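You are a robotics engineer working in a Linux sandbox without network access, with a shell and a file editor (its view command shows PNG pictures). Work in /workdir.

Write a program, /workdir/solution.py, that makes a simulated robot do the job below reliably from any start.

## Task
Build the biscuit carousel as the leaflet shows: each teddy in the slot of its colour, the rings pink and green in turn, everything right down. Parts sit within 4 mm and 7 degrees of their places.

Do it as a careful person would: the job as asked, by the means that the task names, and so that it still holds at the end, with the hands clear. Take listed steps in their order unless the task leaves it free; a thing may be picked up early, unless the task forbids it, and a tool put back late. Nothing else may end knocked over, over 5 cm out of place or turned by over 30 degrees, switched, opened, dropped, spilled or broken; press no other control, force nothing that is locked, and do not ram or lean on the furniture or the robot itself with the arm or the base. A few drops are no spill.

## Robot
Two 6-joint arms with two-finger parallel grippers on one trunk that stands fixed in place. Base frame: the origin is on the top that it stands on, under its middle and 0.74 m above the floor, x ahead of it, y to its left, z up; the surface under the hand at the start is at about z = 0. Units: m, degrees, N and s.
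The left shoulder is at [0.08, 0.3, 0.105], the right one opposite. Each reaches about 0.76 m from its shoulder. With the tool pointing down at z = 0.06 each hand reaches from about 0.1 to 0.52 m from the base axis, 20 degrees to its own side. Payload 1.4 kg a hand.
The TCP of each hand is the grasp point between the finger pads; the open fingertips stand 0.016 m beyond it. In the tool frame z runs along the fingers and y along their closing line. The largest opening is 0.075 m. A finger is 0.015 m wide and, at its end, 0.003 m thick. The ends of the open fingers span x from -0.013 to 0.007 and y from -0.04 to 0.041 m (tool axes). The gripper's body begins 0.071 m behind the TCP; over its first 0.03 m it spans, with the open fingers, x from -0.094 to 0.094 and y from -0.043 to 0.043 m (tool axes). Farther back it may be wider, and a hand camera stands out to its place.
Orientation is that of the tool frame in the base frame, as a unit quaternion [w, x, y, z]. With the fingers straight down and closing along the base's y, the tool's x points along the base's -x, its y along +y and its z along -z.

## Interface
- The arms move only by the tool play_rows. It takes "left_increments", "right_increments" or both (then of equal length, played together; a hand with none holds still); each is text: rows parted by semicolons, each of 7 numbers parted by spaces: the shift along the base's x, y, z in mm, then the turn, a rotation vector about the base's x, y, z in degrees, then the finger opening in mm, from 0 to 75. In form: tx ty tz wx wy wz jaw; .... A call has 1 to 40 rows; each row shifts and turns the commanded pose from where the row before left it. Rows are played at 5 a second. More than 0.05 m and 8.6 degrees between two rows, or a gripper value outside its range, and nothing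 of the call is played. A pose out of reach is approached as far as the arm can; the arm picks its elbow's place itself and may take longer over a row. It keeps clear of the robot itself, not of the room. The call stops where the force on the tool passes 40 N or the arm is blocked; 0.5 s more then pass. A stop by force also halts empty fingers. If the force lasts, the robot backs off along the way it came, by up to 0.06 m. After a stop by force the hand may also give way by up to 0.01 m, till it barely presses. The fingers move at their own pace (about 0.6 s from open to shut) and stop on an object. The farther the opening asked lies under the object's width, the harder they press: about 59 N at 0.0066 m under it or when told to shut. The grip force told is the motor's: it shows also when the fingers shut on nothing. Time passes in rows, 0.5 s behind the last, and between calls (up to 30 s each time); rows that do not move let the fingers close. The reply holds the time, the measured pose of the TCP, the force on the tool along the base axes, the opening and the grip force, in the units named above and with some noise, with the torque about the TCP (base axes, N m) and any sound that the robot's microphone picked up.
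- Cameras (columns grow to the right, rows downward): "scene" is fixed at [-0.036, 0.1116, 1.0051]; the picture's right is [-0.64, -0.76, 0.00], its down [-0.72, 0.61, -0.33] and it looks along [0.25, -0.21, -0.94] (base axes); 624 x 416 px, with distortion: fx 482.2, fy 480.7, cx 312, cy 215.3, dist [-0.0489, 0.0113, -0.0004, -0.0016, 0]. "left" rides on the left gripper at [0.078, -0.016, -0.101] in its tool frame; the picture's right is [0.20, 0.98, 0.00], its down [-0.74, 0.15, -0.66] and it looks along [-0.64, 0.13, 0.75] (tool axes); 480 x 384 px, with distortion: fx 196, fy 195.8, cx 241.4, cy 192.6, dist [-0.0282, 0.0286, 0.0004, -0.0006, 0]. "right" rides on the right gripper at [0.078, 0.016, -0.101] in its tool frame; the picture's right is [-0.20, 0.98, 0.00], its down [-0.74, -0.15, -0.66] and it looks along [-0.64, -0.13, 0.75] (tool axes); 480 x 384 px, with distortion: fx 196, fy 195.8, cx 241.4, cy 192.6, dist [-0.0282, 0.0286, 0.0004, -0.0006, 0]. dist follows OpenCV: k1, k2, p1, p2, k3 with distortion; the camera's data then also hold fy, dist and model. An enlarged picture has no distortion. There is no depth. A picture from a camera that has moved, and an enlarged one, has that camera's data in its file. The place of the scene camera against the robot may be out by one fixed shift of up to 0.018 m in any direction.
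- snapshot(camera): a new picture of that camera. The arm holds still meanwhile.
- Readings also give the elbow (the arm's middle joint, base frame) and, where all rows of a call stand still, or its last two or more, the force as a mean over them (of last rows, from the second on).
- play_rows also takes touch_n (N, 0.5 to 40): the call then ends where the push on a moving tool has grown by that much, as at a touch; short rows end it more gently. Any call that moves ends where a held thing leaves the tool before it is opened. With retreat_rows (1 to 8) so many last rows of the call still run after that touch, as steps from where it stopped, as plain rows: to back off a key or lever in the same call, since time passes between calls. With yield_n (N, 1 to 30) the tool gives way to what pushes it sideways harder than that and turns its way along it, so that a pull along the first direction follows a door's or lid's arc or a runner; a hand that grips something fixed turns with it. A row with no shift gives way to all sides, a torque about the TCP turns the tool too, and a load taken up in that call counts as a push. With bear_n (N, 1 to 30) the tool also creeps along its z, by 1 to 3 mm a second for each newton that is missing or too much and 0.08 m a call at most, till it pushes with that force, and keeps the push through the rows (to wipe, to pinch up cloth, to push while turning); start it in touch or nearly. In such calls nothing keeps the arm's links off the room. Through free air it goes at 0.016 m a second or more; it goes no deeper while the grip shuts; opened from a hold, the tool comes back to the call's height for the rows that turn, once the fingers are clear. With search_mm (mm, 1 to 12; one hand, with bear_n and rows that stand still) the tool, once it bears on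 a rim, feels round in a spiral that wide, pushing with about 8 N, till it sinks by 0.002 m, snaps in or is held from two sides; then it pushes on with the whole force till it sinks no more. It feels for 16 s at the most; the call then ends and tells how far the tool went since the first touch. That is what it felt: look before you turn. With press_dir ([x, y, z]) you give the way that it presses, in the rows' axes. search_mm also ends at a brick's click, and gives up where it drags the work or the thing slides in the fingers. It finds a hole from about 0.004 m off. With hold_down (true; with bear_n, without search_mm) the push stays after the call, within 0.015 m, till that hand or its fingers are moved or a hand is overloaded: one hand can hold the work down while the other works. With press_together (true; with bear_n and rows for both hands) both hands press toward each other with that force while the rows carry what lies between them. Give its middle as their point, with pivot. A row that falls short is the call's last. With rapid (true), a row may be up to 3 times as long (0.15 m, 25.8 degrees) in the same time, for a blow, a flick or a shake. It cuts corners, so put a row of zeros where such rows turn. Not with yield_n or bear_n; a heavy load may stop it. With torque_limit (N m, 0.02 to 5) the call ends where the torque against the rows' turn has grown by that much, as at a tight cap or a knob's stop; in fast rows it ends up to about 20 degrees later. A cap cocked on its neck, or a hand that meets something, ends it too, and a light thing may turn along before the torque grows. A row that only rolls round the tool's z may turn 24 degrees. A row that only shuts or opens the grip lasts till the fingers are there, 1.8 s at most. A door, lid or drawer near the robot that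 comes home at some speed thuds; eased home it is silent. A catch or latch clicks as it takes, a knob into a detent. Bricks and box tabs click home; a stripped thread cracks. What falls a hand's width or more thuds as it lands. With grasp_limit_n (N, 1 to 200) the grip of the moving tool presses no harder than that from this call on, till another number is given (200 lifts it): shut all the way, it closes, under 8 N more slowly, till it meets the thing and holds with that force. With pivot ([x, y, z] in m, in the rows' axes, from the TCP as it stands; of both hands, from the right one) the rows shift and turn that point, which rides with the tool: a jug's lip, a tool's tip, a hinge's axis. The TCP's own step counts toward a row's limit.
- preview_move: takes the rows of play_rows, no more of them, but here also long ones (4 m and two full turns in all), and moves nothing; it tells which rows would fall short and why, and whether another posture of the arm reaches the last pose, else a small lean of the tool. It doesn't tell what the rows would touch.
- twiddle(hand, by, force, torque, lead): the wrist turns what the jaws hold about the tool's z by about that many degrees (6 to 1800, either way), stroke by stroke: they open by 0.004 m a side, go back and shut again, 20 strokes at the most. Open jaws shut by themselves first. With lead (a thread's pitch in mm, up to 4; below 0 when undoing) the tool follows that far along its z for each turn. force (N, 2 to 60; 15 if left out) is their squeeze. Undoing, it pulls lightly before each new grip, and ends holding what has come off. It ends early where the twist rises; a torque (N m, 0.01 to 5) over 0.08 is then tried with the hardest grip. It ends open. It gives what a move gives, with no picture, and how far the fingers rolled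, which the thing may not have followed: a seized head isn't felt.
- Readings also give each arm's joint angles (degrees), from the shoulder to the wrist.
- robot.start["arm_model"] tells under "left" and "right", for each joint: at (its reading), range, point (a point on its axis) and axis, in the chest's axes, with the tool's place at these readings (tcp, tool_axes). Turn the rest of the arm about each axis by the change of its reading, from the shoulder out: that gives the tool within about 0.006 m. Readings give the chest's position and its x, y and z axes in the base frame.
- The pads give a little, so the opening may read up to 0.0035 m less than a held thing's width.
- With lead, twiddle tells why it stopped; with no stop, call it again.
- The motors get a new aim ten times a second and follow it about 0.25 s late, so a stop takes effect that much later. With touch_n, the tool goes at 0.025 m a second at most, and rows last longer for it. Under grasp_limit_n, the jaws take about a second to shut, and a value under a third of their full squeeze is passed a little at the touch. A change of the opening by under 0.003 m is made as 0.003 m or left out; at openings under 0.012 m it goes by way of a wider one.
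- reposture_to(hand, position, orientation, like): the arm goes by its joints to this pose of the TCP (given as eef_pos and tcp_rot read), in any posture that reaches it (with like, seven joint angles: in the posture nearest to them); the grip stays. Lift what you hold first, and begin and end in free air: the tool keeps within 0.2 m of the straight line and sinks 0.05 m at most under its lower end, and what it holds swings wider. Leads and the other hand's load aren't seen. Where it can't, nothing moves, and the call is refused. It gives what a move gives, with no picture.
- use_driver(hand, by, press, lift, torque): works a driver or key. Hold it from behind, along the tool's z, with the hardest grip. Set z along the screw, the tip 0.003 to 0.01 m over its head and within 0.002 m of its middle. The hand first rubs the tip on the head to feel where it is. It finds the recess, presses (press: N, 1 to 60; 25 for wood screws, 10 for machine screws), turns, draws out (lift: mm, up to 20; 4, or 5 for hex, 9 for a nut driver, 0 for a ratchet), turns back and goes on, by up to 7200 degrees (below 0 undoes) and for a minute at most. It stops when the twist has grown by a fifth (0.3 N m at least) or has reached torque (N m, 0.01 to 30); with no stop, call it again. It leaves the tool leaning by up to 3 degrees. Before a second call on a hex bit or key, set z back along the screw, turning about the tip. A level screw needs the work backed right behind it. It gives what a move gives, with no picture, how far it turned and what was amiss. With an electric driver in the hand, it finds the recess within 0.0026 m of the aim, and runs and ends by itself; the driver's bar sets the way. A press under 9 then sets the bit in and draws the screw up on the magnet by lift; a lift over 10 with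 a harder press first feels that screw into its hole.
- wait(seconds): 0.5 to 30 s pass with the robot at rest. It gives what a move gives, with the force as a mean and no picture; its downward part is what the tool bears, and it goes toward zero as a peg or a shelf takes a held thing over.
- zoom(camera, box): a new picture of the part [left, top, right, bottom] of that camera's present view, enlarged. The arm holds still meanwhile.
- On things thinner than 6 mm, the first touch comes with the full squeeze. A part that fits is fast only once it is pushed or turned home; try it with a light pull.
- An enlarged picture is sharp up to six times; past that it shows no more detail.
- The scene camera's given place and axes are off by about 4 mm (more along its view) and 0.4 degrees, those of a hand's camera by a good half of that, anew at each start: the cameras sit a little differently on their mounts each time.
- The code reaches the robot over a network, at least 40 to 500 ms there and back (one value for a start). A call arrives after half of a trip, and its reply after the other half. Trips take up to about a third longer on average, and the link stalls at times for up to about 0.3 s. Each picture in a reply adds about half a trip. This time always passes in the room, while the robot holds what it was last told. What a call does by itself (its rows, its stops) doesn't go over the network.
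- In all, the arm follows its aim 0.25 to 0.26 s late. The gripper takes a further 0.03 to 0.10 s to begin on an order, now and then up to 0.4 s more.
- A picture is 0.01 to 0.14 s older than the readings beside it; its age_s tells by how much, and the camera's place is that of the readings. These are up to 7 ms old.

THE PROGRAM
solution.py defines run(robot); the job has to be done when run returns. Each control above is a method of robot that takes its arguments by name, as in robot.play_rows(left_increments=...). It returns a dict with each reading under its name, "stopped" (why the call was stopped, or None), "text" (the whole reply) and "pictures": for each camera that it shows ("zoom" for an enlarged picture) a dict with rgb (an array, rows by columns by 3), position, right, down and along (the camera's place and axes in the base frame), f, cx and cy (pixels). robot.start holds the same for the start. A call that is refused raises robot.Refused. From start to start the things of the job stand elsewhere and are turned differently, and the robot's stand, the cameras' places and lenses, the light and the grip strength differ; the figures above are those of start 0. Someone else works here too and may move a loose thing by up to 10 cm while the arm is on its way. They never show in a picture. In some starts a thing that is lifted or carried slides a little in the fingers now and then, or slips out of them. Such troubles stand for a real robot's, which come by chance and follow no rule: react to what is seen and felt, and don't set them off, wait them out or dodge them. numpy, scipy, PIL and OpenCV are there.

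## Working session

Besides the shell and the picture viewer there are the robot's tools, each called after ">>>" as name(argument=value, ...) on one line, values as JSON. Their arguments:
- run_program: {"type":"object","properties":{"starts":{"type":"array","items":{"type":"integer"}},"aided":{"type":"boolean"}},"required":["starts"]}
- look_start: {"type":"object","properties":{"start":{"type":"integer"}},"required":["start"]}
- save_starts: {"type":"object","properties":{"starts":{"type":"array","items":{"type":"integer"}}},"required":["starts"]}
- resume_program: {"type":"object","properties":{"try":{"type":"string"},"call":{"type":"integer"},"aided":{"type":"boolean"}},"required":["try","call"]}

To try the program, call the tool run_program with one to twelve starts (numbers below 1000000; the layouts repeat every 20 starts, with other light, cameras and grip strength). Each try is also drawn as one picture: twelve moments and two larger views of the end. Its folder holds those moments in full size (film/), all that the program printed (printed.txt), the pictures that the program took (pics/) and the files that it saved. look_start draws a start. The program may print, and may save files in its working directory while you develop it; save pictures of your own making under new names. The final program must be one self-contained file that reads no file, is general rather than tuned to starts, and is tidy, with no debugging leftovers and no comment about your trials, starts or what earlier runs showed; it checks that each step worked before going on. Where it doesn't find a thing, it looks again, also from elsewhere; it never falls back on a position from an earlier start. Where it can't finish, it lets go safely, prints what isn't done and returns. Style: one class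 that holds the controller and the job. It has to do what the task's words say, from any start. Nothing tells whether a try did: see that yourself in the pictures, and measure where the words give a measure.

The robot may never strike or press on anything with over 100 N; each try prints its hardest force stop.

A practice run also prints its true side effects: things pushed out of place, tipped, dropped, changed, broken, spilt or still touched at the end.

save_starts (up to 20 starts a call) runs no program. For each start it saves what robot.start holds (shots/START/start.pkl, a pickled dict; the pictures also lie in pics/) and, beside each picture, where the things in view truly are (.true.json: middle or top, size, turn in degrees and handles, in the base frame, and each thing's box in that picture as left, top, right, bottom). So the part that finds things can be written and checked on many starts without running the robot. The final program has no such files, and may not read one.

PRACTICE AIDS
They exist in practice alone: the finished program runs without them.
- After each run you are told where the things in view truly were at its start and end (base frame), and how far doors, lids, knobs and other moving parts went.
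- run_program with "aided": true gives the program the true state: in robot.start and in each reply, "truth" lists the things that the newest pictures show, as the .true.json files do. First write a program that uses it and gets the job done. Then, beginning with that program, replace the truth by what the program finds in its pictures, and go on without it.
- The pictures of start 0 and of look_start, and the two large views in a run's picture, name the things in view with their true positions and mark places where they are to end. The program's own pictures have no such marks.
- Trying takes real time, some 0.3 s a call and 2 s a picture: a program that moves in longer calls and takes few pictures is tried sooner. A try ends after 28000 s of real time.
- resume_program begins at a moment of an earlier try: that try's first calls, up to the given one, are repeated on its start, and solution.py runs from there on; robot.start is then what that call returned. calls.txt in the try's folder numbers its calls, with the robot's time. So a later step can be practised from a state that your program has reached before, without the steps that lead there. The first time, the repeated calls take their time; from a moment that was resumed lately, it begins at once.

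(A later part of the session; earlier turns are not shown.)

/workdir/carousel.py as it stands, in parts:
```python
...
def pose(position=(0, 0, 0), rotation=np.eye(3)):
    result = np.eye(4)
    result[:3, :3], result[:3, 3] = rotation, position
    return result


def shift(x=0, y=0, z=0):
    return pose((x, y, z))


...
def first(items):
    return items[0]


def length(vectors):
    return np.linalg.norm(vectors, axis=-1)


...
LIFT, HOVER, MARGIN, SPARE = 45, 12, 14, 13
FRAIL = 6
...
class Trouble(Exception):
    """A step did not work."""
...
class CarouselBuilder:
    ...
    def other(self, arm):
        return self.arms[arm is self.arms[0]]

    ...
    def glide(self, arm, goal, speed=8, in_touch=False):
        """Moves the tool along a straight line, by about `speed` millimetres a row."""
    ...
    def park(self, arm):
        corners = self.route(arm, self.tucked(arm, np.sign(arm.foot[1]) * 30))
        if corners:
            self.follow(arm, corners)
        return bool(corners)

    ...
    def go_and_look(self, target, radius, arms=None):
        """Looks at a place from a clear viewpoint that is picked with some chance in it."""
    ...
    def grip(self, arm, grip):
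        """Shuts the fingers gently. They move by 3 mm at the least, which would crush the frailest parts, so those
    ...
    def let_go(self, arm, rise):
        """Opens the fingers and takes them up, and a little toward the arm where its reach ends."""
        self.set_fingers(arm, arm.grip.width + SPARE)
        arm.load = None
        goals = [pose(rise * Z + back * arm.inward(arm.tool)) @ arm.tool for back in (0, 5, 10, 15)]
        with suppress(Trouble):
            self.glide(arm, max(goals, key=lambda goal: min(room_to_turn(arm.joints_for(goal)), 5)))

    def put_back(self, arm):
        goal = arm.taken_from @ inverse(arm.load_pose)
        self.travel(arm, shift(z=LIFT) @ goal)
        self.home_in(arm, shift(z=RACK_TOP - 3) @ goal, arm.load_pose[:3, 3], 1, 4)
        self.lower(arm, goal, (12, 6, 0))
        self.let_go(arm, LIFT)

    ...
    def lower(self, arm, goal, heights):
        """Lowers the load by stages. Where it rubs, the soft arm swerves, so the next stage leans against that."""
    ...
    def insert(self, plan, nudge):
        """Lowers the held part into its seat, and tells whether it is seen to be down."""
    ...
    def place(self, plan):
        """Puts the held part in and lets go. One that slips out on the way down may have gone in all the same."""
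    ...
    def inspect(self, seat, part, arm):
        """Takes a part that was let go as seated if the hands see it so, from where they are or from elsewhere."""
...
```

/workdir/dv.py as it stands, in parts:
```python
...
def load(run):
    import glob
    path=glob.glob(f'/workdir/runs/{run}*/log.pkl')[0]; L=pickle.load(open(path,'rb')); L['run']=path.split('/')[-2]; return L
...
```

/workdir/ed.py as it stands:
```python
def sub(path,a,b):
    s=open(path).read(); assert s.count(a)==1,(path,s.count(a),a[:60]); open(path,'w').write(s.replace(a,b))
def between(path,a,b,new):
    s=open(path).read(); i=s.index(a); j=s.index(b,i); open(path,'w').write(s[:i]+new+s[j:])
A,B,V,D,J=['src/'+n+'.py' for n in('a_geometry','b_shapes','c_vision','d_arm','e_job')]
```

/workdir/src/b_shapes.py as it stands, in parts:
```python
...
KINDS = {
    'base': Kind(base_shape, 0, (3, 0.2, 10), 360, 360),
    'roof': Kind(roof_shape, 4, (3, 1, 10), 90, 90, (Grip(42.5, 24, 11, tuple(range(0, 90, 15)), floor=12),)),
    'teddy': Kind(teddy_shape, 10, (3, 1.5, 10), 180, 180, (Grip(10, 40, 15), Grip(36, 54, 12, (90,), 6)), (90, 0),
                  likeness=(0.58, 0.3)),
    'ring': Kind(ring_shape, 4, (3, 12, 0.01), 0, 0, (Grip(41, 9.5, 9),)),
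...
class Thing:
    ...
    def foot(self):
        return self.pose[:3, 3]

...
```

```bash
cd /workdir; sed -n 420,934p src/e_job.py
```

```text
        needed = Counter((seat.kind, seat.colour) for seat in self.seats if not seat.part)
        needed -= Counter((part.kind, part.colour) for part in self.loose)
        return sorted(needed.items(), key=lambda item: list(KINDS).index(item[0][0]))

    def take_stock(self, arm, view, centre, radius):
        """Adds the missing parts that a picture shows and a closer picture bears out."""
        for (kind, colour), count in self.missing():
            laid_out = Thing(kind, colour, shift(z=KINDS[kind].rest_height))
            things = self.candidates(view, laid_out, centre, radius, 4 * count + 3, self.painted())
            things += self.fallen(view, kind, colour, centre, radius) if self.lost else []
            found = [(self.settle_part(thing, view, self.painted()) - 0.05 * thing.astray, thing) for thing in things]
            for likeness, thing in sorted(found, key=first, reverse=True)[:2 * count + 1]:
                known, middle = self.painted(self.base if thing.astray else None) + self.stand, thing.centre[None]
                if (count and likeness > KINDS[kind].likeness[0] - 0.1
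                        and Obstacles(known).distances(middle)[0] > (6 if thing.astray else 18)
                        and view.first_hits(view.project(middle), known)[0][0] < 0
                        and self.settle_part(thing, self.look(arm, thing.centre, thing.shape.radius + 15), self.painted())
                        > KINDS[kind].likeness[0]):
                    self.loose.append(thing)
                    self.racks += self.rack_under(thing)
                    count -= 1

    def survey(self, seat):
        """Looks where parts were lost, where they are laid out, and then where least has been seen near the work:
        at first for all parts, later until a seat's part is known."""
        centres = self.lost * 3 + [np.array([x, self.base.foot[1] + y, 0]) for x, y in LAID_OUT]
        spots = np.array(list(product(range(60, 500, 40), range(-660, 661, 40), [0])), float)
        unseen = np.ones(len(spots))
        for k in range(len(centres) + 20):
            eager = k < 3 * len(self.lost) + 14 * (not self.surveyed)
            if not self.missing() or not eager and any(map(seat.takes, self.loose)):
                break
            worth = unseen * np.exp(-abs(Obstacles(self.painted()).distances(spots)) / 150)
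            centre = centres[k] if k < len(centres) else spots[(np.exp(-cdist(spots, spots) / 50) @ worth).argmax()]
            unseen[length(spots - centre) < 60] *= 0.4
            with suppress(Trouble):
                arm, view = self.go_and_look(centre + 30 * Z, 170)
                self.take_stock(arm, view, centre, 200)
                pixels = view.project(spots)
                in_sight = view.shows(pixels, 25) & (view.first_hits(pixels, view.robot + self.stand)[0] < 0)
                unseen[in_sight & (length(spots - centre) < 180)] *= 0.1
        self.surveyed, self.lost = True, self.lost[-2:] if self.missing() else []

    def find_base_again(self):
        for _ in range(6):
            sighting = self.find_base(*self.go_and_look(self.base.centre, 190), self.base.foot, 130)
            if sighting:
                self.base_in_doubt = False
                return self.move_base(sighting[1])
        raise Trouble('the base is not to be found')

    def lose(self, part):
        self.loose.remove(part)
        self.lost.append(part.centre * (1, 1, 0))

    def locate(self, part, view, aside=()):
        """Fits a loose part anew to a close picture, and for its distance to pictures from aside."""
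        others = self.painted(without=part)
        tries = [copy(part), *self.candidates(view, part, part.centre, 24, 4)]
        likeness, best = max(((self.settle_part(thing, view, others, aside), thing) for thing in tries), key=first)
        if likeness < KINDS[part.kind].likeness[1] or length(best.centre - part.centre) > 30:
            self.lose(part)
            raise Trouble(f'the {part} is not where it was')
        part.pose = screwed([view], best, best.pose, others + self.rack_under(best)) if part.kind == 'pole' else best.pose

    # ------------------------------------------------------------ planning

    @staticmethod
    def awkwardness(arm, tool, width, rise, obstacles):
        """How tight a tool pose and the way straight up from it are for the arm; infinite if they can't be had."""
        tools, opening = [shift(z=height) @ tool for height in np.linspace(0, rise, int(rise / 25) + 2)], round(width + SPARE)
        joints = arm.joints_for(tool)
        turning = min(room_to_turn(joints), room_to_turn(arm.joints_for(tools[-1])))
        if turning < 4 or apply(tool, arm.mount[:3, 3])[2] < 32 or apply(tool, gripper_points(opening))[:, 2].min() < 1.5:
            return np.inf
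        cramped = -min(arm.room_from_itself(tool), arm.room_from_itself(tools[-1]), 0)
        room = min(arm.clearance(each, opening, obstacles) for each in tools)
        strain = abs(joints[4:]) @ (1, 0.6) + (length(tool[:3, 3] - arm.foot) / 420) ** 3
        tightness = 30 / (np.clip(room, 1.5, 25) + 1) + 8 * max(1.5 - room, 0)
        failures = sum((apart(tool, failed) < (130, 12)).all() for failed in arm.failed_at)
        return tightness + 30 / (turning + 2) + strain + cramped + 4 * failures if room > -3 and cramped < 25 else np.inf

    @staticmethod
    def grasps(kind, tilts):
        """Grips, each with the tool poses in a part's frame that it allows."""
        for grip, tilt in product(kind.grips, tilts):
            tips = 7 * np.cos(np.radians(tilt)) + 6 * np.sin(np.radians(tilt))
            for bearing in grip.bearings:
                yield grip, shift(z=max(grip.height, grip.floor + tips + 2.5)) @ pointing(bearing, tilt) @ inverse(PAD)

    @staticmethod
    def approach_height(part, grasp):
        """How far above its grasp the fingers are well clear of a part."""
        return max(LIFT, part.heights.max() - (part.pose @ grasp)[2, 3] + 35)

    def pickup(self, arm, part, grip, grasp, obstacles):
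        """The cost of taking a part by a grasp, and that grasp: lifted if the fingertips would reach under the part."""
        tool, points = part.pose @ grasp, gripper_points(round(grip.width + SPARE))
        lift = max(part.heights.min() + 1.6 - apply(tool, points[points[:, 2] > 10])[:, 2].min(), 0) * part.astray
        grasp = inverse(part.pose) @ shift(z=lift) @ tool
        cost = self.awkwardness(arm, part.on_top @ grasp, grip.width, self.approach_height(part, grasp), obstacles)
        return cost + 25 * abs(tool[2, 1]) * (lift > 0), grasp

    def delivery(self, arm, seat, grasp, width, obstacles):
        """The easiest way to seat a part that is held by a grasp: its cost, the tool's pose and the fall that is left."""
        tools = [seat.pose @ spun @ grasp for spun in KINDS[seat.kind].turns]
        return min(((self.awkwardness(arm, shift(z=short) @ self.base.pose @ tool, width, seat.depth + HOVER - short, obstacles)
                     + short / 2, tool, short) for tool in tools for short in ((0, 8, 16, 24) if seat.depth > 50 else (0,))),
                   key=first)

    def plans(self, seat):
        """Each arm's easiest way to bring a fitting part to a seat, the better one first."""
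        kind, best = KINDS[seat.kind], []
        parts = list(filter(seat.takes, self.loose))
        tilts = TILTS + FLAT_TILTS * any(part.astray for part in parts)
        for arm in [arm for arm in self.arms if arm.load] or self.arms:
            around, plans = {part: self.obstacles(arm, part, [], -100) for part in [None, *parts]}, []
            if arm.load:
                cost, *delivery = self.delivery(arm, seat, inverse(arm.load_pose), arm.width, around[None])
                plans.append(Plan(cost, arm, arm.load, seat, arm.grip, inverse(arm.load_pose), *delivery))
            for grip, grasp in [] if arm.load else self.grasps(kind, tilts):
                placing, *delivery = self.delivery(arm, seat, grasp, grip.width, around[None])
                placing += grip.penalty + abs(angle(grasp[:3, 2], -Z) - 20) / 30
                for part, spun in product(parts, kind.turns if placing < np.inf else []):
                    picking, taken = self.pickup(arm, part, grip, spun @ grasp, around[part])
                    plans.append(Plan(picking + placing, arm, part, seat, grip, taken, *delivery))
            best += sorted(plans, key=lambda plan: plan.cost)[:1]
        return sorted((plan for plan in best if plan.cost < np.inf), key=lambda plan: plan.cost)

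    def anchor(self, seat):
        """What a seat is sighted by, and that thing's place on the base."""
        thing = seat.on.part if seat.on else self.base
        return thing, inverse(self.base.pose) @ thing.pose

    def watching_posts(self, plan):
        """The poses from which the free hand best sees the part go in, across the carrying hand's own sight."""
        arm, watcher = plan.arm, self.other(plan.arm)
        seated = self.base.pose @ plan.delivery
        hovering = shift(z=plan.seat.depth + HOVER) @ seated
        held, anchor = Thing(plan.part.kind, plan.part.colour, hovering @ inverse(plan.grasp)), self.anchor(plan.seat)[0]
        bodies = arm.bodies(hovering, plan.grip.width)
        obstacles = self.obstacles(watcher, others=[
            body for tool in (hovering, seated, shift(z=LIFT) @ plan.part.pose @ plan.grasp) for body in arm.bodies(tool, WIDEST)])
        target = (held.centre + anchor.centre) / 2
        sights = [(tool, target - apply(tool, watcher.mount[:3, 3])) for tool in (
            watcher.tool, *self.viewpoints(watcher, target, (290, 370, 460, 560), (22, 35, 50), sides=(0, -25, 25)))]
        hopes = [((0.4 + abs(unit(sight) @ hovering[:3, 1])) / (900 + length(sight)) * (1 if k else 1.25), tool)
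                 for k, (tool, sight) in enumerate(sights)]
        posts = [(0, None)] * 3
        for worth, tool in sorted(hopes, key=first, reverse=True):
            if worth > posts[-1][0] and watcher.clearance(tool, WIDEST, obstacles) > 20:
                camera = watcher.camera_at(tool)
                scene = [held, *self.things(), *bodies, *watcher.bodies(tool, WIDEST)]
                for thing in (held, anchor):
                    worth *= len(camera.edges(thing, scene, 60)[0]) / max(len(camera.edges(thing, (), 60)[0]), 35)
                posts = sorted([*posts, (worth, tool)], key=first, reverse=True)[:3]
        return [tool for _, tool in posts if tool is not None]

    def take_post(self, watcher, posts):
        for post in posts:
            if length(post[:3, 3] - watcher.tool[:3, 3]) < 10 or self.try_travel(watcher, post):
                return post
        return None

    # ------------------------------------------------------------ handling

    def home_in(self, arm, goal, point, tolerance, speed=8):
        """Glides to a pose, and again while a point of the tool is further beside its place than the tolerance."""
        for _ in range(4):
            self.glide(arm, goal, speed)
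            miss = apply(arm.tool, point) - apply(goal, point)
            if length(miss * (1, 1, 0.25)) < tolerance:
                break

    def ready_fingers(self, arm, opening):
        """Sets empty fingers to an opening, away from anything that they could touch meanwhile."""
        if abs(arm.width - opening) > 2:
            obstacles = self.obstacles(arm, others=[], floor=-100)
            room = min(arm.clearance(arm.tool, each, obstacles) for each in np.linspace(arm.width, opening, 4))
            if room < 12 and not self.park(arm):
                raise Trouble(f'the {arm.name} hand cannot get clear')
            self.set_fingers(arm, opening)

    def grip(self, arm, grip):
        """Shuts the fingers gently. They move by 3 mm at the least, which would crush the frailest parts, so those
        are felt for in rounds that gain 1 mm each. A round's last step asks for less than the fingers will make of
        it, or they would press on after the touch."""
        if grip.squeeze > FRAIL:
            return self.set_fingers(arm, 0, grip.squeeze)
        self.set_fingers(arm, grip.width + 1.9)
        for step in (6, -4, -2.3) * 8:
            if step > 0 and (arm.squeeze > grip.squeeze or arm.width < grip.width - 4):
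                break
            with suppress(Trouble):  # the robot may take the short release for a loss
                self.set_fingers(arm, arm.width + step)

    @staticmethod
    def check_hold(arm):
        if not arm.holds:
            raise Trouble(f'the {arm.load} is not in the fingers')

    def go_beside(self, arm, part, above):
        """Goes near a pose above a part, but turned round the part to see it from another side."""
        obstacles, pivot = self.obstacles(arm, others=[]), pose(part.centre)
        tools = [(self.awkwardness(arm, tool, arm.width, 0, obstacles) - abs(yaw) / 8 + rise / 20, tool)
                 for yaw, rise in product((-40, -30, -20, 20, 30, 40), (0, 25, 50))
                 for tool in [shift(z=rise) @ pivot @ turn(Z, yaw) @ inverse(pivot) @ above]
                 if arm.clearance(tool, arm.width, obstacles) > MARGIN]
        cost, tool = min([(np.inf, None), *tools], key=first)
        return cost < 20 and self.try_travel(arm, tool)

    def pick(self, plan):
        arm, part, period = plan.arm, plan.part, KINDS[plan.part.kind].period
        planned, hold, rise = part.pose, apply(plan.grasp, PAD[:3, 3]), self.approach_height(part, plan.grasp)

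        def measure(aside):
            view = self.look(arm, (part.centre + apply(part.pose, hold)) / 2, min(part.shape.radius + 22, 85))
            self.locate(part, view, aside)
            return view

        def grasp(height):
            return shift(z=height) @ aligned(part.pose, planned, period) @ plan.grasp

        self.ready_fingers(arm, plan.grip.width + SPARE)
        aside = [measure([])] if self.go_beside(arm, part, grasp(rise)) else []
        self.travel(arm, grasp(rise))
        measure(aside)
        self.glide(arm, grasp(rise - 8))
        self.glide(arm, grasp(HOVER))
        measure(aside)
        self.home_in(arm, grasp(0), PAD[:3, 3], 1.5, speed=5)
        self.grip(arm, plan.grip)
        arm.taken_from = aligned(part.pose, planned, period)
        arm.load, arm.grip, arm.load_pose = part, plan.grip, inverse(arm.tool) @ arm.taken_from
        arm.load_pose[1, 3] -= apply(arm.load_pose, hold)[1]
        self.check_hold(arm)
        clear = apply(self.base.pose @ plan.seat.pose, (plan.seat.depth + HOVER) * Z) - part.foot
        self.glide(arm, shift(z=max(LIFT, clear[2] * (length(clear[:2]) < 15))) @ arm.tool)
        self.check_hold(arm)

    def let_go(self, arm, rise):
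        """Opens the fingers and takes them up, and a little toward the arm where its reach ends."""
        self.set_fingers(arm, arm.grip.width + SPARE)
        arm.load = None
        goals = [pose(rise * Z + back * arm.inward(arm.tool)) @ arm.tool for back in (0, 5, 10, 15)]
        with suppress(Trouble):
            self.glide(arm, max(goals, key=lambda goal: min(room_to_turn(arm.joints_for(goal)), 5)))

    def put_back(self, arm):
        goal = arm.taken_from @ inverse(arm.load_pose)
        self.travel(arm, shift(z=LIFT) @ goal)
        self.home_in(arm, shift(z=RACK_TOP - 3) @ goal, arm.load_pose[:3, 3], 1, 4)
        self.lower(arm, goal, (12, 6, 0))
        self.let_go(arm, LIFT)

    def sight(self, seat, part, arm):
        """Measures a part and what it goes on from both hands; gives the base's frame and the part's share of edges."""
        anchor, place = self.anchor(seat)
        corners = np.concatenate([apply(thing.pose, thing.shape.triangles[thing.shape.paints > 0, 0]) for thing in (part, anchor)])
        centre = (corners.min(0) + corners.max(0)) / 2
        views = [self.look(each, centre, length(corners - centre).max()) for each in (arm, self.other(arm))]
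        seen = Thing(anchor.kind, anchor.colour, anchor.pose)
        others = [thing for thing in self.things() if thing is not anchor and thing is not part]
        views[1].pose = registered(views[1], seen, [part, *others])
        doubts = [Freedom(seen, pose(seen.centre), spread(4, 4, 3, 1, 1, 1.5)),
                  Freedom(views[1], pose(centre), spread(3, 3, 3, 0.5, 0.5, 0.5))]
        if part.colour == 'pale':  # its faint outline would go astray while the rest is still settling
            fit(views, [seen], doubts, [part, *others], (7, 4, 2.5))
        (leeway, wobble), pad, guess = KINDS[part.kind].wobble, arm.tool @ PAD, part.pose
        if len(views[1].edges(part, [seen, *others, *views[1].robot], 60)[0]) <= 10:
            leeway = 0.3  # a hand's own camera is a poor judge of how far off its load is

        def settle(start, reaches):
            part.pose = start
            freedom = (Freedom(part, pad @ turn(Y, -38), spread(3, 1, leeway, wobble * 0.7, wobble, wobble * 0.7))
                       if part is arm.load else Freedom(part, pose(part.centre), spread(4, 4, 4, wobble, wobble, wobble)))
            result = fit(views, [part, seen], [freedom, *doubts], others, reaches)
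            return result.share(part), result.share(seen), part.pose, seen.pose

        best = settle(part.pose, (7, 4, 2.5, 1.2, 0.8))
        if part is arm.load and best[0] < 0.72:
            start = slid(views, part, pad, 8 * wobble, [seen, *others])
            if (apart(start @ pose(part.shape.centre), part.pose @ pose(part.shape.centre)) > (2.5, 4)).any():
                best = max(best, settle(start, (2.5, 1.2, 0.8)), key=lambda item: item[0] + 0.03 * (item is best))
        share, anchor_share, part.pose, seen.pose = best
        if part.kind == 'pole':
            part.pose = screwed(views, part, guess, [seen, *others], part is arm.load)
        if anchor_share < 0.4:
            self.base_in_doubt = True
            raise Trouble(f'the {anchor.kind} is not where it was')
        frame = seen.pose @ inverse(place)
        if length(frame[:2, 3] - self.base.foot[:2]) > 5 or angle(frame[:3, 0], self.base.pose[:3, 0]) > 5:
            self.move_base(frame)
        return frame, share

    def aim(self, plan):
        """The tool pose that puts the held part in its seat, as the cameras see both now."""
        arm, part = plan.arm, plan.part
        self.check_hold(arm)
        frame, share = self.sight(plan.seat, part, arm)
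        if share < 0.25:
            raise Trouble(f'the {part} is not to be seen in the fingers')
        arm.load_pose = inverse(arm.tool) @ part.pose
        like = frame @ plan.delivery @ arm.load_pose
        return aligned(frame @ plan.seat.pose, like, KINDS[part.kind].period) @ inverse(arm.load_pose)

    def lower(self, arm, goal, heights):
        """Lowers the load by stages. Where it rubs, the soft arm swerves, so the next stage leans against that."""
        foot, lean = arm.load_pose[:3, 3], np.zeros(2)
        for height in heights:
            self.glide(arm, shift(*lean, height) @ goal, 4, in_touch=True)
            miss = apply(arm.tool, foot) - apply(shift(z=height) @ goal, foot)
            if miss[2] > 7:
                break
            lean = lean - 0.8 * miss[:2] if miss[2] > 2 else lean / 2

    def insert(self, plan, nudge):
        """Lowers the held part into its seat, and tells whether it is seen to be down."""
        arm, depth = plan.arm, plan.seat.depth
        goal = self.aim(plan)
        if (apart(goal, self.base.pose @ plan.delivery) > (14, 10)).any():
            raise Trouble(f'the {plan.part} lies otherwise in the fingers than planned')
        self.glide(arm, shift(z=depth + 7) @ goal, 4)
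        goal = shift(*nudge + 0.4 * arm.inward(goal)[:2]) @ self.aim(plan)
        self.home_in(arm, shift(z=depth + 4) @ goal, arm.load_pose[:3, 3], 1, 3)
        self.lower(arm, goal, [*np.arange(depth - 3, max(plan.short + 1, depth - 20), -4.5), plan.short - 1.5])
        goal = self.aim(plan)
        off = plan.part.foot - apply(goal, arm.load_pose[:3, 3])
        return off[2] < plan.short + min(0.35 * depth, 5) and length(off[:2]) < 6

    def place(self, plan):
        """Puts the held part in and lets go. One that slips out on the way down may have gone in all the same."""
        arm, part, seat = plan.arm, plan.part, plan.seat
        hovering = seat.pose[2, 3] + seat.depth + HOVER
        try:
            for attempt in range(4):
                if self.insert(plan, self.random.normal(0, min(attempt, 1.5), 2)):
                    break
                self.glide(arm, shift(z=hovering - part.foot[2]) @ arm.tool, in_touch=True)
            else:
                raise Trouble(f'the {part} does not go in')
        except Trouble:
            if arm.holds:
                raise
        part.astray = True
        self.let_go(arm, hovering + 15 - part.foot[2])

    def inspect(self, seat, part, arm):
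        """Takes a part that was let go as seated if the hands see it so, from where they are or from elsewhere."""
        period, middle = KINDS[part.kind].period, pose(part.shape.centre)
        for attempt in range(3):
            if attempt:
                self.go_and_look(part.centre, 100, [(arm, self.other(arm))[attempt - 1]])
            seated = part.pose = aligned(self.base.pose @ seat.pose, part.pose, period)
            frame, share = self.sight(seat, part, arm)
            off = apart(aligned(frame @ seat.pose, part.pose, period) @ middle, part.pose @ middle)
            if share > 0.4 and (off < TOLERANCE).all():
                self.loose.remove(part)
                seat.part, part.pose = part, aligned(self.base.pose @ seat.pose, seated, period)
                return
        if share < 0.4:
            self.lose(part)
        raise Trouble(f'the {part} does not sit in its seat')

    def ordered(self, step):
        """A step's seats, those far from the robot first."""
        return sorted(step, key=lambda seat: -apply(self.base.pose, seat.pose[:3, 3])[0])

    def carry(self, plans):
        """Carries out the best plan that the free hand can watch, and returns it."""
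        plan, posts = next(((plan, posts) for plan in plans if (posts := self.watching_posts(plan))), (plans[0], []))
        arm, watcher = plan.arm, self.other(plan.arm)
        self.ready_fingers(watcher, WIDEST)
        post = self.take_post(watcher, posts)
        try:
            if not arm.load:
                self.pick(plan)
            self.travel(arm, shift(z=plan.seat.depth + HOVER) @ self.base.pose @ plan.delivery)
            self.take_post(watcher, posts if post is None else [post, *posts])
            self.place(plan)
        except Trouble:
            arm.failed_at.append(self.base.pose @ plan.delivery if arm.load else plan.part.pose @ plan.grasp)
            raise
        return plan

    def relay(self, seat, cost):
        """Puts a part down where it is handier, if that costs less: a teddy in another slot, a ring where an earlier
        one lay, a fallen part on its own spot but turned round. Tells whether it did."""
        def easier(stages):
            return sorted((plan for stage in stages for plan in self.plans(stage) if plan.cost < cost - 5),
                          key=lambda plan: plan.cost)

        def is_free(spot, room):
            return Obstacles(self.painted(self.base)).distances(spot[None, :3, 3])[0] > room

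        slots = [replace(slot, colour=seat.colour) for slot in self.seats
                 if slot.kind == seat.kind == 'teddy' and slot is not seat and is_free(self.base.pose @ slot.pose, 20)]
        if plans := easier(slots):
            return bool(self.carry(plans))
        spots = [spot for spot in self.vacated if seat.kind == 'ring' and is_free(spot, 30)]
        spots += [pose(part.centre + 8 * Z) @ turn(Z, yaw) @ pose(-part.centre) @ part.pose for yaw in (-100, 100)
                  for part in filter(seat.takes, self.loose) if part.pose[2, 2] < 0.5]
        for plan in easier(Seat(seat.kind, seat.colour, inverse(self.base.pose) @ spot, RACK_TOP) for spot in spots):
            if not plan.arm.load:
                self.pick(plan)
            plan.arm.taken_from = self.base.pose @ plan.delivery @ inverse(plan.grasp)
            self.put_back(plan.arm)
            return True
        return False

    def fill(self, seat):
        plans = self.plans(seat)
        for _ in range(2):
            cost = plans[0].cost if plans else np.inf
            if cost > HARD and self.relay(seat, cost):
                plans = self.plans(seat)
        if not plans:
            self.empty_hands()
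            for part in list(filter(seat.takes, self.loose)):
                self.lose(part)
            raise Trouble(f'no arm can bring a {seat} to its seat')
        plan = self.carry(plans)
        self.inspect(seat, plan.part, plan.arm)
        if seat.kind == 'ring' and plan.arm.taken_from[2, 2] > 0.999 and plan.arm.taken_from[2, 3] < 14:
            self.vacated.append(plan.arm.taken_from)

    def complete(self, seat):
        for arm in self.arms:
            arm.failed_at.clear()
        for _ in range(8):
            try:
                if self.base_in_doubt:
                    self.find_base_again()
                if not seat.part:
                    self.survey(seat)
                    self.fill(seat)
                return
            except Trouble as trouble:
                print(f'Trying again: {trouble}.')
                self.recover()
        raise Trouble(f'the {seat} could not be placed')

    def empty_hands(self):
        for arm in self.arms:
            if arm.load:
                self.put_back(arm)

    def recover(self):
        """Takes both hands straight up into free air, and the empty ones out of the way."""
        for arm in self.arms:
            if arm.load and not arm.holds:
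                self.lose(arm.load)
                arm.load = None
            with suppress(Trouble):
                if not arm.load:
                    self.set_fingers(arm, min(arm.width + 6, WIDEST))
                self.lift_clear(arm)
        for arm in self.arms:
            with suppress(Trouble):
                if not arm.load:
                    self.park(arm)

    def lift_clear(self, arm):
        for _ in range(7):
            higher = shift(z=20) @ arm.tool
            if (arm.clearance(arm.tool, arm.width, self.obstacles(arm, others=[], floor=60), arm.load_points()) > 8
                    or room_to_turn(arm.joints_for(higher)) < 1):
                break
            self.glide(arm, higher, in_touch=True)

    def rise(self):
        for arm in self.arms:
            self.glide(arm, pose(arm.tool[:3, 3] + (-5, 0, 50)) @ pointing(0, 15), speed=15)
            self.follow(arm, [arm.joints_for(self.tucked(arm, 0))])

    def build(self):
        try:
            self.rise()
            self.calibrate()
            for step in self.steps:
                for seat in self.ordered(step):
                    self.complete(seat)
        except (Trouble, self.robot.Refused) as trouble:
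            print(f'Stopping: {trouble}.')
            with suppress(Trouble, self.robot.Refused):
                self.empty_hands()
        for arm in self.arms:
            with suppress(Trouble, self.robot.Refused):
                self.park(arm)
        undone = [str(seat) for seat in self.seats if not seat.part]
        print(f'Not in place: {", ".join(undone)}.' if undone else 'The carousel is built.')


def eased(count):
    """Shares of a way for so many rows, slow at both ends."""
    return (1 - np.cos(np.arange(1, count + 1) * np.pi / count)) / 2


def cheapest_way(costs, blocked):
    """The nodes from node 0 to node 1 that cost least without the blocked legs; empty if there is no way."""
    for leg in blocked:
        costs[leg] = 0
    previous, way = dijkstra(costs, indices=1, return_predecessors=True)[1], [0]
    while way[-1] > 1 or len(way) == 1:
        way.append(previous[way[-1]])
    return way if way[-1] == 1 else []


def rows_between(arm, start, end):
    step = to_twist(inverse(arm.tool_at(start)) @ arm.tool_at(end))
    return max(length(step[:3]) / 25, np.degrees(max(length(step[3:]), abs(end - start).max())) / 4.5)


def run(robot):
    CarouselBuilder(robot).build()
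```

```bash
cd /workdir; cat harness.py; cat build.sh
```

```text
"""dev harness: logs robot calls and views"""
import sys, pickle, time, traceback, glob, numpy as np, cv2
import carousel as C, dv
from carousel import *
from dv import show
class Logged:
    def __init__(s,robot): s.r=robot; s.start=robot.start; s.Refused=robot.Refused; s.log=[]; s.t=0; s.n=0; s.truth=None; s.last={}
    def __getattr__(s,name):
        f=getattr(s.r,name)
        def g(**kw):
            r=f(**kw); s.n+=1; s.t=r.get('time_s',s.t); s.truth=r.get('truth',s.truth)
            if name!='zoom': s.last=r
            if r.get('stopped'): print('   STOPPED',r['stopped'])
            for line in r['text'].split('\n'):
                if 'sound' in line.lower() or 'heard' in line.lower(): print('   SOUND',line[:200])
            for k in r:
                if 'reach' in k and name=='play_rows': print('   SHORT',k,r[k])
            s.log.append(dict(name=name,kw=kw,r={k:v for k,v in r.items() if k!='pictures'})); return r
        return g
def brief(ts): return [(t.kind,t.colour,t.pose.copy()) for t in ts if t.kind not in('fixture','arm')]
class Dev(C.CarouselBuilder):
    def __init__(s,robot,resume=None):
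        if resume:
            st=pickle.load(open(glob.glob('/workdir/runs/%s*/state_%d.pkl'%resume)[0],'rb')); start=st.pop('start0'); s.__dict__.update(st); s.robot=Logged(robot); s.robot.n=resume[1]; s.robot.start=start
            for t in s.things():
                if t.kind!='fixture': t.shape=shape_of(t.kind,t.colour)
            s.__dict__.setdefault('vacated',[]); s.__dict__.setdefault('stand',[fixture(shift(), drum(58, 0, 1000)), *(fixture(pose(a.foot), drum(55, 0, 145)) for a in s.arms)])
            for a in s.arms: a.__dict__.setdefault('failed_at',[]); a.__dict__.setdefault('casts',[dv.WH.get((glob.glob('/workdir/runs/%s*'%resume[0])[0].split('/')[-1],a.name),np.array(DECK_WHITE))/DECK_WHITE]); a.__dict__.setdefault('grasp_limit',200); a.__dict__.setdefault('grip',None); a.__dict__.setdefault('taken_from',None)
            for a,b in zip(s.seats,[x for y in leaflet_steps() for x in y]): a.pose,a.depth=b.pose,b.depth
        else: super().__init__(Logged(robot))
        s.views=[]; s.moves=[]; s.t0=time.time(); s.tag=''
        fit0=C.fit
        def fit(views,things,freedoms,others=(),*a,**k):
            r=fit0(views,things,freedoms,others,*a,**k); s.lastfit=(views,things,others,r); s.fits=getattr(s,'fits',[])[-3:]+[r]; return r
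        C.fit=fit
    def say(s,*a): print('[%d t%.0f]'%(s.robot.n,s.robot.t),*a,flush=True)
    def checkpoint(s):
        st={k:v for k,v in s.__dict__.items() if k not in('robot','views','moves','lastfit','fits')}; st['start0']=s.robot.start
        pickle.dump(st,open('state_%d.pkl'%s.robot.n,'wb')); s.say('checkpoint')
    def play(s,arm,path,in_touch=False):
        q0=arm.joints; l0=arm.solve(arm.command)-q0
        try: super().play(arm,path,in_touch)
        finally: s.moves.append(dict(n=s.robot.n,arm=arm.name,q0=q0,l0=l0,path=np.array(path),q=arm.joints,touch=in_touch))
    def glide(s,arm,goal,speed=8,in_touch=False):
        a=arm.tool; super().glide(arm,goal,speed,in_touch)
        if arm.load and speed<8: print('     %s%s miss'%('T' if in_touch else 'g',(goal[:3,3]-a[:3,3]).round(1)),(apply(arm.tool,arm.load_pose[:3,3])-apply(goal,arm.load_pose[:3,3])).round(1),'Fz',s.robot.last[arm.name+'_force'][2],'sq',arm.squeeze)
    def look(s,arm,centre,radius):
        view=super().look(arm,centre,radius)
        view.rec=dict(n=s.robot.n,arm=arm.name,tag=s.tag,pose=view.pose,f=view.focal,c=view.middle,rgb=cv2.imencode('.png',view.rgb)[1],joints=arm.joints,slack=arm.slack,centre=centre,radius=radius,
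            cast=arm.cast,errors=arm.errors,tools=[(a.tool,a.width) for a in s.arms],things=brief(s.things()),racks=[(r.pose,r.shape.blocks[0]) for r in s.racks],truth=s.robot.truth)
        s.views.append(view.rec); return view
    def true(s,thing):
        T=[t for t in s.robot.truth or [] if thing.kind in t['name']]
        if not T: return ''
        t=min(T,key=lambda t:length(np.array(t['centre'])*1000-thing.centre)); return 'TRUE %s yaw %s tilt %s'%(np.array(t['centre'])*1000,t['yaw'],t['tilt'])
    def locate(s,part,view,aside=()):
        was=part.pose; s.best=0
        try: super().locate(part,view,aside)
        finally:
            s.say(' locate v%d'%(len(s.views)-1),part.kind,'like %.2f'%s.best,part.centre.round(1),'moved',show(inverse(was)@part.pose),s.true(part)); view.rec['fitted']=(view.pose,brief([part]))
    def settle_part(s,*a):
        r=super().settle_part(*a); s.best=max(getattr(s,'best',0),r); a[0].likes=getattr(a[0],'likes',[])+[round(r,2)]
        if len(a[0].likes)==2: s.checked=getattr(s,'checked',[])+[a[0]]; a[1].rec['fitted']=(a[1].pose,brief([a[0]]))
        return r
    def err(s,p):
        import lay
        T=[np.array(t['centre'])*1000 for v in s.views[-1:]+s.views[:40] for t in v['truth'] or [] if p.kind in t['name']]
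        return min([length(t-p.centre) for t in T]+[999])
    def take_stock(s,arm,view,*a):
        n=len(s.loose); k=len(s.views)-1; s.checked=[]; super().take_stock(arm,view,*a); view.rec['fitted']=(view.pose,brief(s.loose[n:]))
        s.say('stock v%d'%k,*['%s%s %s %s e%.0f;'%('' if p in s.loose else 'NO ',p.kind,' '.join(map(str,p.likes)),p.foot[:2].round(),s.err(p)) for p in s.checked])
    def calibrate(s):
        super().calibrate(); s.say('CAL',show(s.base.pose),s.true(s.base),*['\n   %s %s'%(np.degrees(a.errors[:6]).round(1),(a.errors[16:19].round(),a.cast.round(2))) for a in s.arms])
    def move_base(s,f):
        s.say('MOVEBASE',show(inverse(s.base.pose)@f),s.true(s.base)); super().move_base(f)
    def sight(s,seat,part,arm):
        was=part.pose; r=None; s.fits=[]; s.lastfit=None; k=len(s.views); held=part is arm.load
        try: r=super().sight(seat,part,arm); return r
        finally:
          if s.lastfit:
            views,things,others,res=s.lastfit; F=arm.tool@PAD if part is arm.load else pose(part.centre)
            for v in views: v.rec['fitted']=(v.pose,brief(things))
            s.views[k].update(held=held,was=was,seat=s.seats.index(seat) if seat in s.seats else -1,count=len(s.views)-k)
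            s.say(' sight v%d'%(len(s.views)-2),part.kind,*['%.2f/%d %.2f/%d;'%(q.share(things[0]),q.expected[things[0]],q.share(things[1]),q.expected[things[1]]) for q in s.fits],'part',show(inverse(F)@part.pose@inverse(was)@F),'base',r and show(inverse(s.base.pose)@r[0]),s.true(part))
    def grip(s,arm,*a):
        n=s.robot.n; super().grip(arm,*a); s.say(' held width %.1f force %s steps %d'%(arm.width,arm.squeeze,s.robot.n-n))
    def watching_posts(s,p):
        r=super().watching_posts(p); s.say('PLAN',p.seat,p.arm.name,'cost %.0f tilt %.0f width %d short %d posts %d'%(p.cost,angle(p.grasp[:3,2],-Z),p.grip.width,p.short,len(r))); s.tag=str(p.seat); return r
    def aim(s,p):
        g=super().aim(p); s.say('   above',(apply(p.arm.tool,p.arm.load_pose[:3,3])-apply(g,p.arm.load_pose[:3,3])).round(1)); return g
    def complete(s,seat):
        s.checkpoint(); super().complete(seat)
    def survey(s,seat):
        n=s.robot.n; super().survey(seat)
        if s.robot.n>n+10: s.checkpoint()
    def recover(s):
        s.say('RECOVER',[(a.name,str(a.load),a.squeeze,round(a.width,1)) for a in s.arms]); super().recover()
    def inspect(s,*a):
        ap=C.apart
        def apart(a,b):
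            r=ap(a,b)
            if sys._getframe(1).f_code.co_name=='inspect': s.say(' INSPECT',np.round(r,1))
            return r
        C.apart=apart
        try: return super().inspect(*a)
        finally: C.apart=ap
    def save(s): pickle.dump(dict(start=s.robot.start,log=s.robot.log,views=s.views,moves=s.moves,errors=[a.errors for a in s.arms]),open('log.pkl','wb'))
_init=C.View.__init__
def init(self,picture,*a,**k): _init(self,picture,*a,**k); self.rgb=np.clip(picture['rgb']+0.5,0,255).astype(np.uint8)
C.View.__init__=init
def main(robot,f,resume=None,cls=Dev):
    import sys,contextlib
    with open('dev.txt','w') as out, contextlib.redirect_stdout(out):
        d=cls(robot,resume)
        try: f(d)
        except Exception: print(traceback.format_exc()[-1500:])
        finally: d.say('real %.0f s'%(time.time()-d.t0)); d.save()
    print('placed',sum(bool(s.part) for s in d.seats),'retries',open('dev.txt').read().count('Trying again'),'real %.0f'%(time.time()-d.t0))
#!/bin/sh
cd /workdir && cat src/[a-z]_*.py > carousel.py
```

```bash
cd /workdir; cat > /tmp/e2.py <<'EOF'
from ed import *
between(J,"    def place(self, plan):","    def inspect(self",'''    def place(self, plan):
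        """Puts the held part in and lets go. One that slips out on the way down may have gone in all the same.
        A frail one gets a single attempt, because it tips in its light grip when it misses."""
        arm, part, seat = plan.arm, plan.part, plan.seat
        hovering = seat.pose[2, 3] + seat.depth + HOVER
        try:
            for attempt in range(1 if plan.grip.squeeze < FRAIL else 4):
                if self.insert(plan, self.random.normal(0, min(attempt, 1.5), 2)):
                    break
                self.glide(arm, shift(z=hovering - part.foot[2]) @ arm.tool, in_touch=True)
            else:
                raise Trouble(f'the {part} does not go in')
        except Trouble:
            if arm.holds:
                raise
        part.astray = True
        self.let_go(arm, hovering + 15 - part.foot[2])

''')
sub(J,'''        """Takes both hands straight up into free air, and the empty ones out of the way."""''','''        """Takes both hands straight up into free air and out of the way; a frail part is put back to be gripped anew."""''')
sub(J,'''            with suppress(Trouble):
                if not arm.load:
                    self.park(arm)

    def lift_clear''','''            with suppress(Trouble):
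                if arm.load and arm.grip.squeeze < FRAIL and not arm.load.astray:
                    self.put_back(arm)
                if not arm.load:
                    self.park(arm)

    def lift_clear''')
sub(J,"self.lower(arm, goal, (12, 6, 0))","self.lower(arm, goal, (12, 6, 1.5))")
sub(J,'''        """Each arm's easiest way to bring a fitting part to a seat, the better one first."""
        kind, best = KINDS[seat.kind], []
        parts = list(filter(seat.takes, self.loose))
''','''        """Each arm's easiest way to bring a fitting part to a seat, the better one first. One that lies on the
        carousel goes before the others, as it may be in their way."""
        kind, best = KINDS[seat.kind], []
        parts = list(filter(seat.takes, self.loose))
        parts = [part for part in parts if length((part.centre - self.base.foot)[:2]) < 85] or parts
''')
sub(J,'''            if attempt:
                self.go_and_look(part.centre, 100, [(arm, self.other(arm))[attempt - 1]])
''','''            if attempt:
                with suppress(Trouble):
                    self.go_and_look(part.centre, 100, [(arm, self.other(arm))[attempt - 1]])
''')
sub(J,"if likeness < KINDS[part.kind].likeness[1] or","if likeness < KINDS[part.kind].likeness[1] - 0.15 * part.astray or")
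EOF
PYTHONPATH=. python3 /tmp/e2.py && ./build.sh; grep -n "RADIUS\|^DECK\|^[A-Z_, ]* = " src/b_shapes.py | head -30; sed -n '/^class Kind/,$p' src/b_shapes.py | head -120
```

```text
3:PAINTS = ('plain', 'pink', 'green', 'purple', 'yellow', 'white', 'red', 'pale', 'biscuit')
4:PALE = PAINTS.index('pale')  # a white that is only a shade pinker than baking paper
5:SLOT_COLOURS = ('purple', 'yellow', 'pink', 'green')
6:DECK, DOWEL_TOP, SLOT_RADIUS, HOLE_RADIUS = 28, 131, 58, 60
7:RING_HEIGHT, POLE_LENGTH, STRIPE_PITCH, ROOF_PLATE, ROOF_HEIGHT = 16, 118, 19, 8, 50
8:TAB, STICK, POLE_DEPTH, STICK_DEPTH = 14, 30, 20, 16
9:UPRIGHT = turn(X, 90)
109:HEART = mirrored([(0, -17), (3.6, -13.4), (8.4, -8.4), (12.6, -3.6), (15.1, 0.6), (15.8, 4), (15.1, 7.6),
111:TEDDY = mirrored([(0, 15.1), (4.7, 15.4), (9.2, 16), (13.2, 14.9), (16.7, 15.3), (20.5, 17.3), (23.2, 20.5),
123:    frame = np.array([np.c_[corners + radius * arcs + (SLOT_RADIUS, 0), np.zeros(16)] for radius in (4.95, 2.85)])
211:KINDS = {
class Kind:
    make_shape: object
    rest_height: float  # of its foot, where it is laid out
    leeway: tuple  # how far it may be off that height, off the vertical and off a guess at its turn
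    symmetry: int  # degrees after which it looks the same, 0 if round
    period: int  # degrees after which it fits its seat again, 0 if it always does
    grips: tuple = ()
    falls: tuple = (0,)  # tilts at which it may come to rest if it is dropped
    wobble: tuple = (3, 3)  # by which the cameras may find it shifted and turned in the fingers
    likeness: tuple = (0.58, 0.38)  # that a picture must have with it: to be found, and to be known again
    roughness: float = 0.2  # by which its outline departs from the mesh
    reach: float = np.inf  # from its outline, beyond which an edge in a picture can't be told to be its own

    @property
    def turns(self):
        return [turn(Z, yaw) for yaw in range(0, 360, self.period or 15)]


KINDS = {
    'base': Kind(base_shape, 0, (3, 0.2, 10), 360, 360),
    'roof': Kind(roof_shape, 4, (3, 1, 10), 90, 90, (Grip(42.5, 24, 11, tuple(range(0, 90, 15)), floor=12),)),
    'teddy': Kind(teddy_shape, 10, (3, 1.5, 10), 180, 180, (Grip(10, 40, 15), Grip(36, 54, 12, (90,), 6)), (90, 0),
                  likeness=(0.58, 0.3)),
    'ring': Kind(ring_shape, 4, (3, 12, 0.01), 0, 0, (Grip(41, 9.5, 9),)),
    'pole': Kind(pole_shape, 8, (0.1, 0.8, 90), 180, 0, (Grip(9, 92, 15), Grip(9, 76, 15)), (90, 0)),
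    'heart': Kind(heart_shape, 8, (3, 1.5, 10), 180, 180,
                  (Grip(8.5, STICK + 15, 15), Grip(32, STICK + 20, 9, (90,), 6)), (90,)),
    'meringue': Kind(meringue_shape, 4, (1.5, 0.5, 0.01), 0, 0, (Grip(22.7, 9, 2.6),), (0, 110),
                     wobble=(1, 1.5), likeness=(0.8, 0.65), roughness=0.45, reach=2.5),
}


@lru_cache(None)
def shape_of(kind, colour):
    return KINDS[kind].make_shape(colour)


@dataclass(eq=False)
class Thing:
    kind: str
    colour: str
    pose: np.ndarray
    shape: Shape = None
    astray: bool = False  # it has fallen or was let go on the carousel, so it may lie anyhow

    def __post_init__(self):
        self.shape = self.shape or shape_of(self.kind, self.colour)

    def __str__(self):
        return f'{self.colour} {self.kind}'

    @property
    def centre(self):
        return apply(self.pose, self.shape.centre)

    @property
    def foot(self):
        return self.pose[:3, 3]

    @property
    def heights(self):
        return apply(self.pose, self.shape.triangles)[..., 2]

    @property
    def on_top(self):
        """Its pose, raised where that would put it into the table."""
        return shift(z=max(0, -self.heights.min())) @ self.pose


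def fixture(frame, block):
    """A plain block that stands in the way."""
    centre, half = np.array(block[:3]), np.array(block[3:6])
    return Thing('fixture', 'plain', frame, Shape([box(*zip(centre - half, centre + half))], [block]))


class Obstacles:
    """The blocks of things; an arm's are padded, as the robot keeps its arms well apart."""

    def __init__(self, things):
        frames = np.array([thing.pose @ pose(block[:3]) for thing in things for block in thing.shape.blocks])
        blocks = np.concatenate([thing.shape.blocks for thing in things])
        self.axes, self.centres = frames[:, :3, :3].astype(np.float32), frames[:, None, :3, 3].astype(np.float32)
        self.halves, self.corners = blocks[:, None, 3:6].astype(np.float32), blocks[:, 6:].astype(np.float32)
        self.padding = np.array([[25 * (thing.kind == 'arm')] for thing in things for _ in thing.shape.blocks], np.float32)
        self.spikes = (frames[:, :3, 3] + frames[:, :3, 2] * blocks[:, 5:6])[blocks[:, 4] < 9]

    def distances(self, points):
        """From each point to the nearest block; below zero inside one."""
        beyond = abs((points.astype(np.float32) - self.centres) @ self.axes) - self.halves
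        across = outside(beyond[..., 0] + self.corners, beyond[..., 1] + self.corners) - self.corners
        return (outside(across, beyond[..., 2]) - self.padding).min(0)


def outside(a, b):
    return np.sqrt(np.maximum(a, 0) ** 2 + np.maximum(b, 0) ** 2) + np.minimum(np.maximum(a, b), 0)
```

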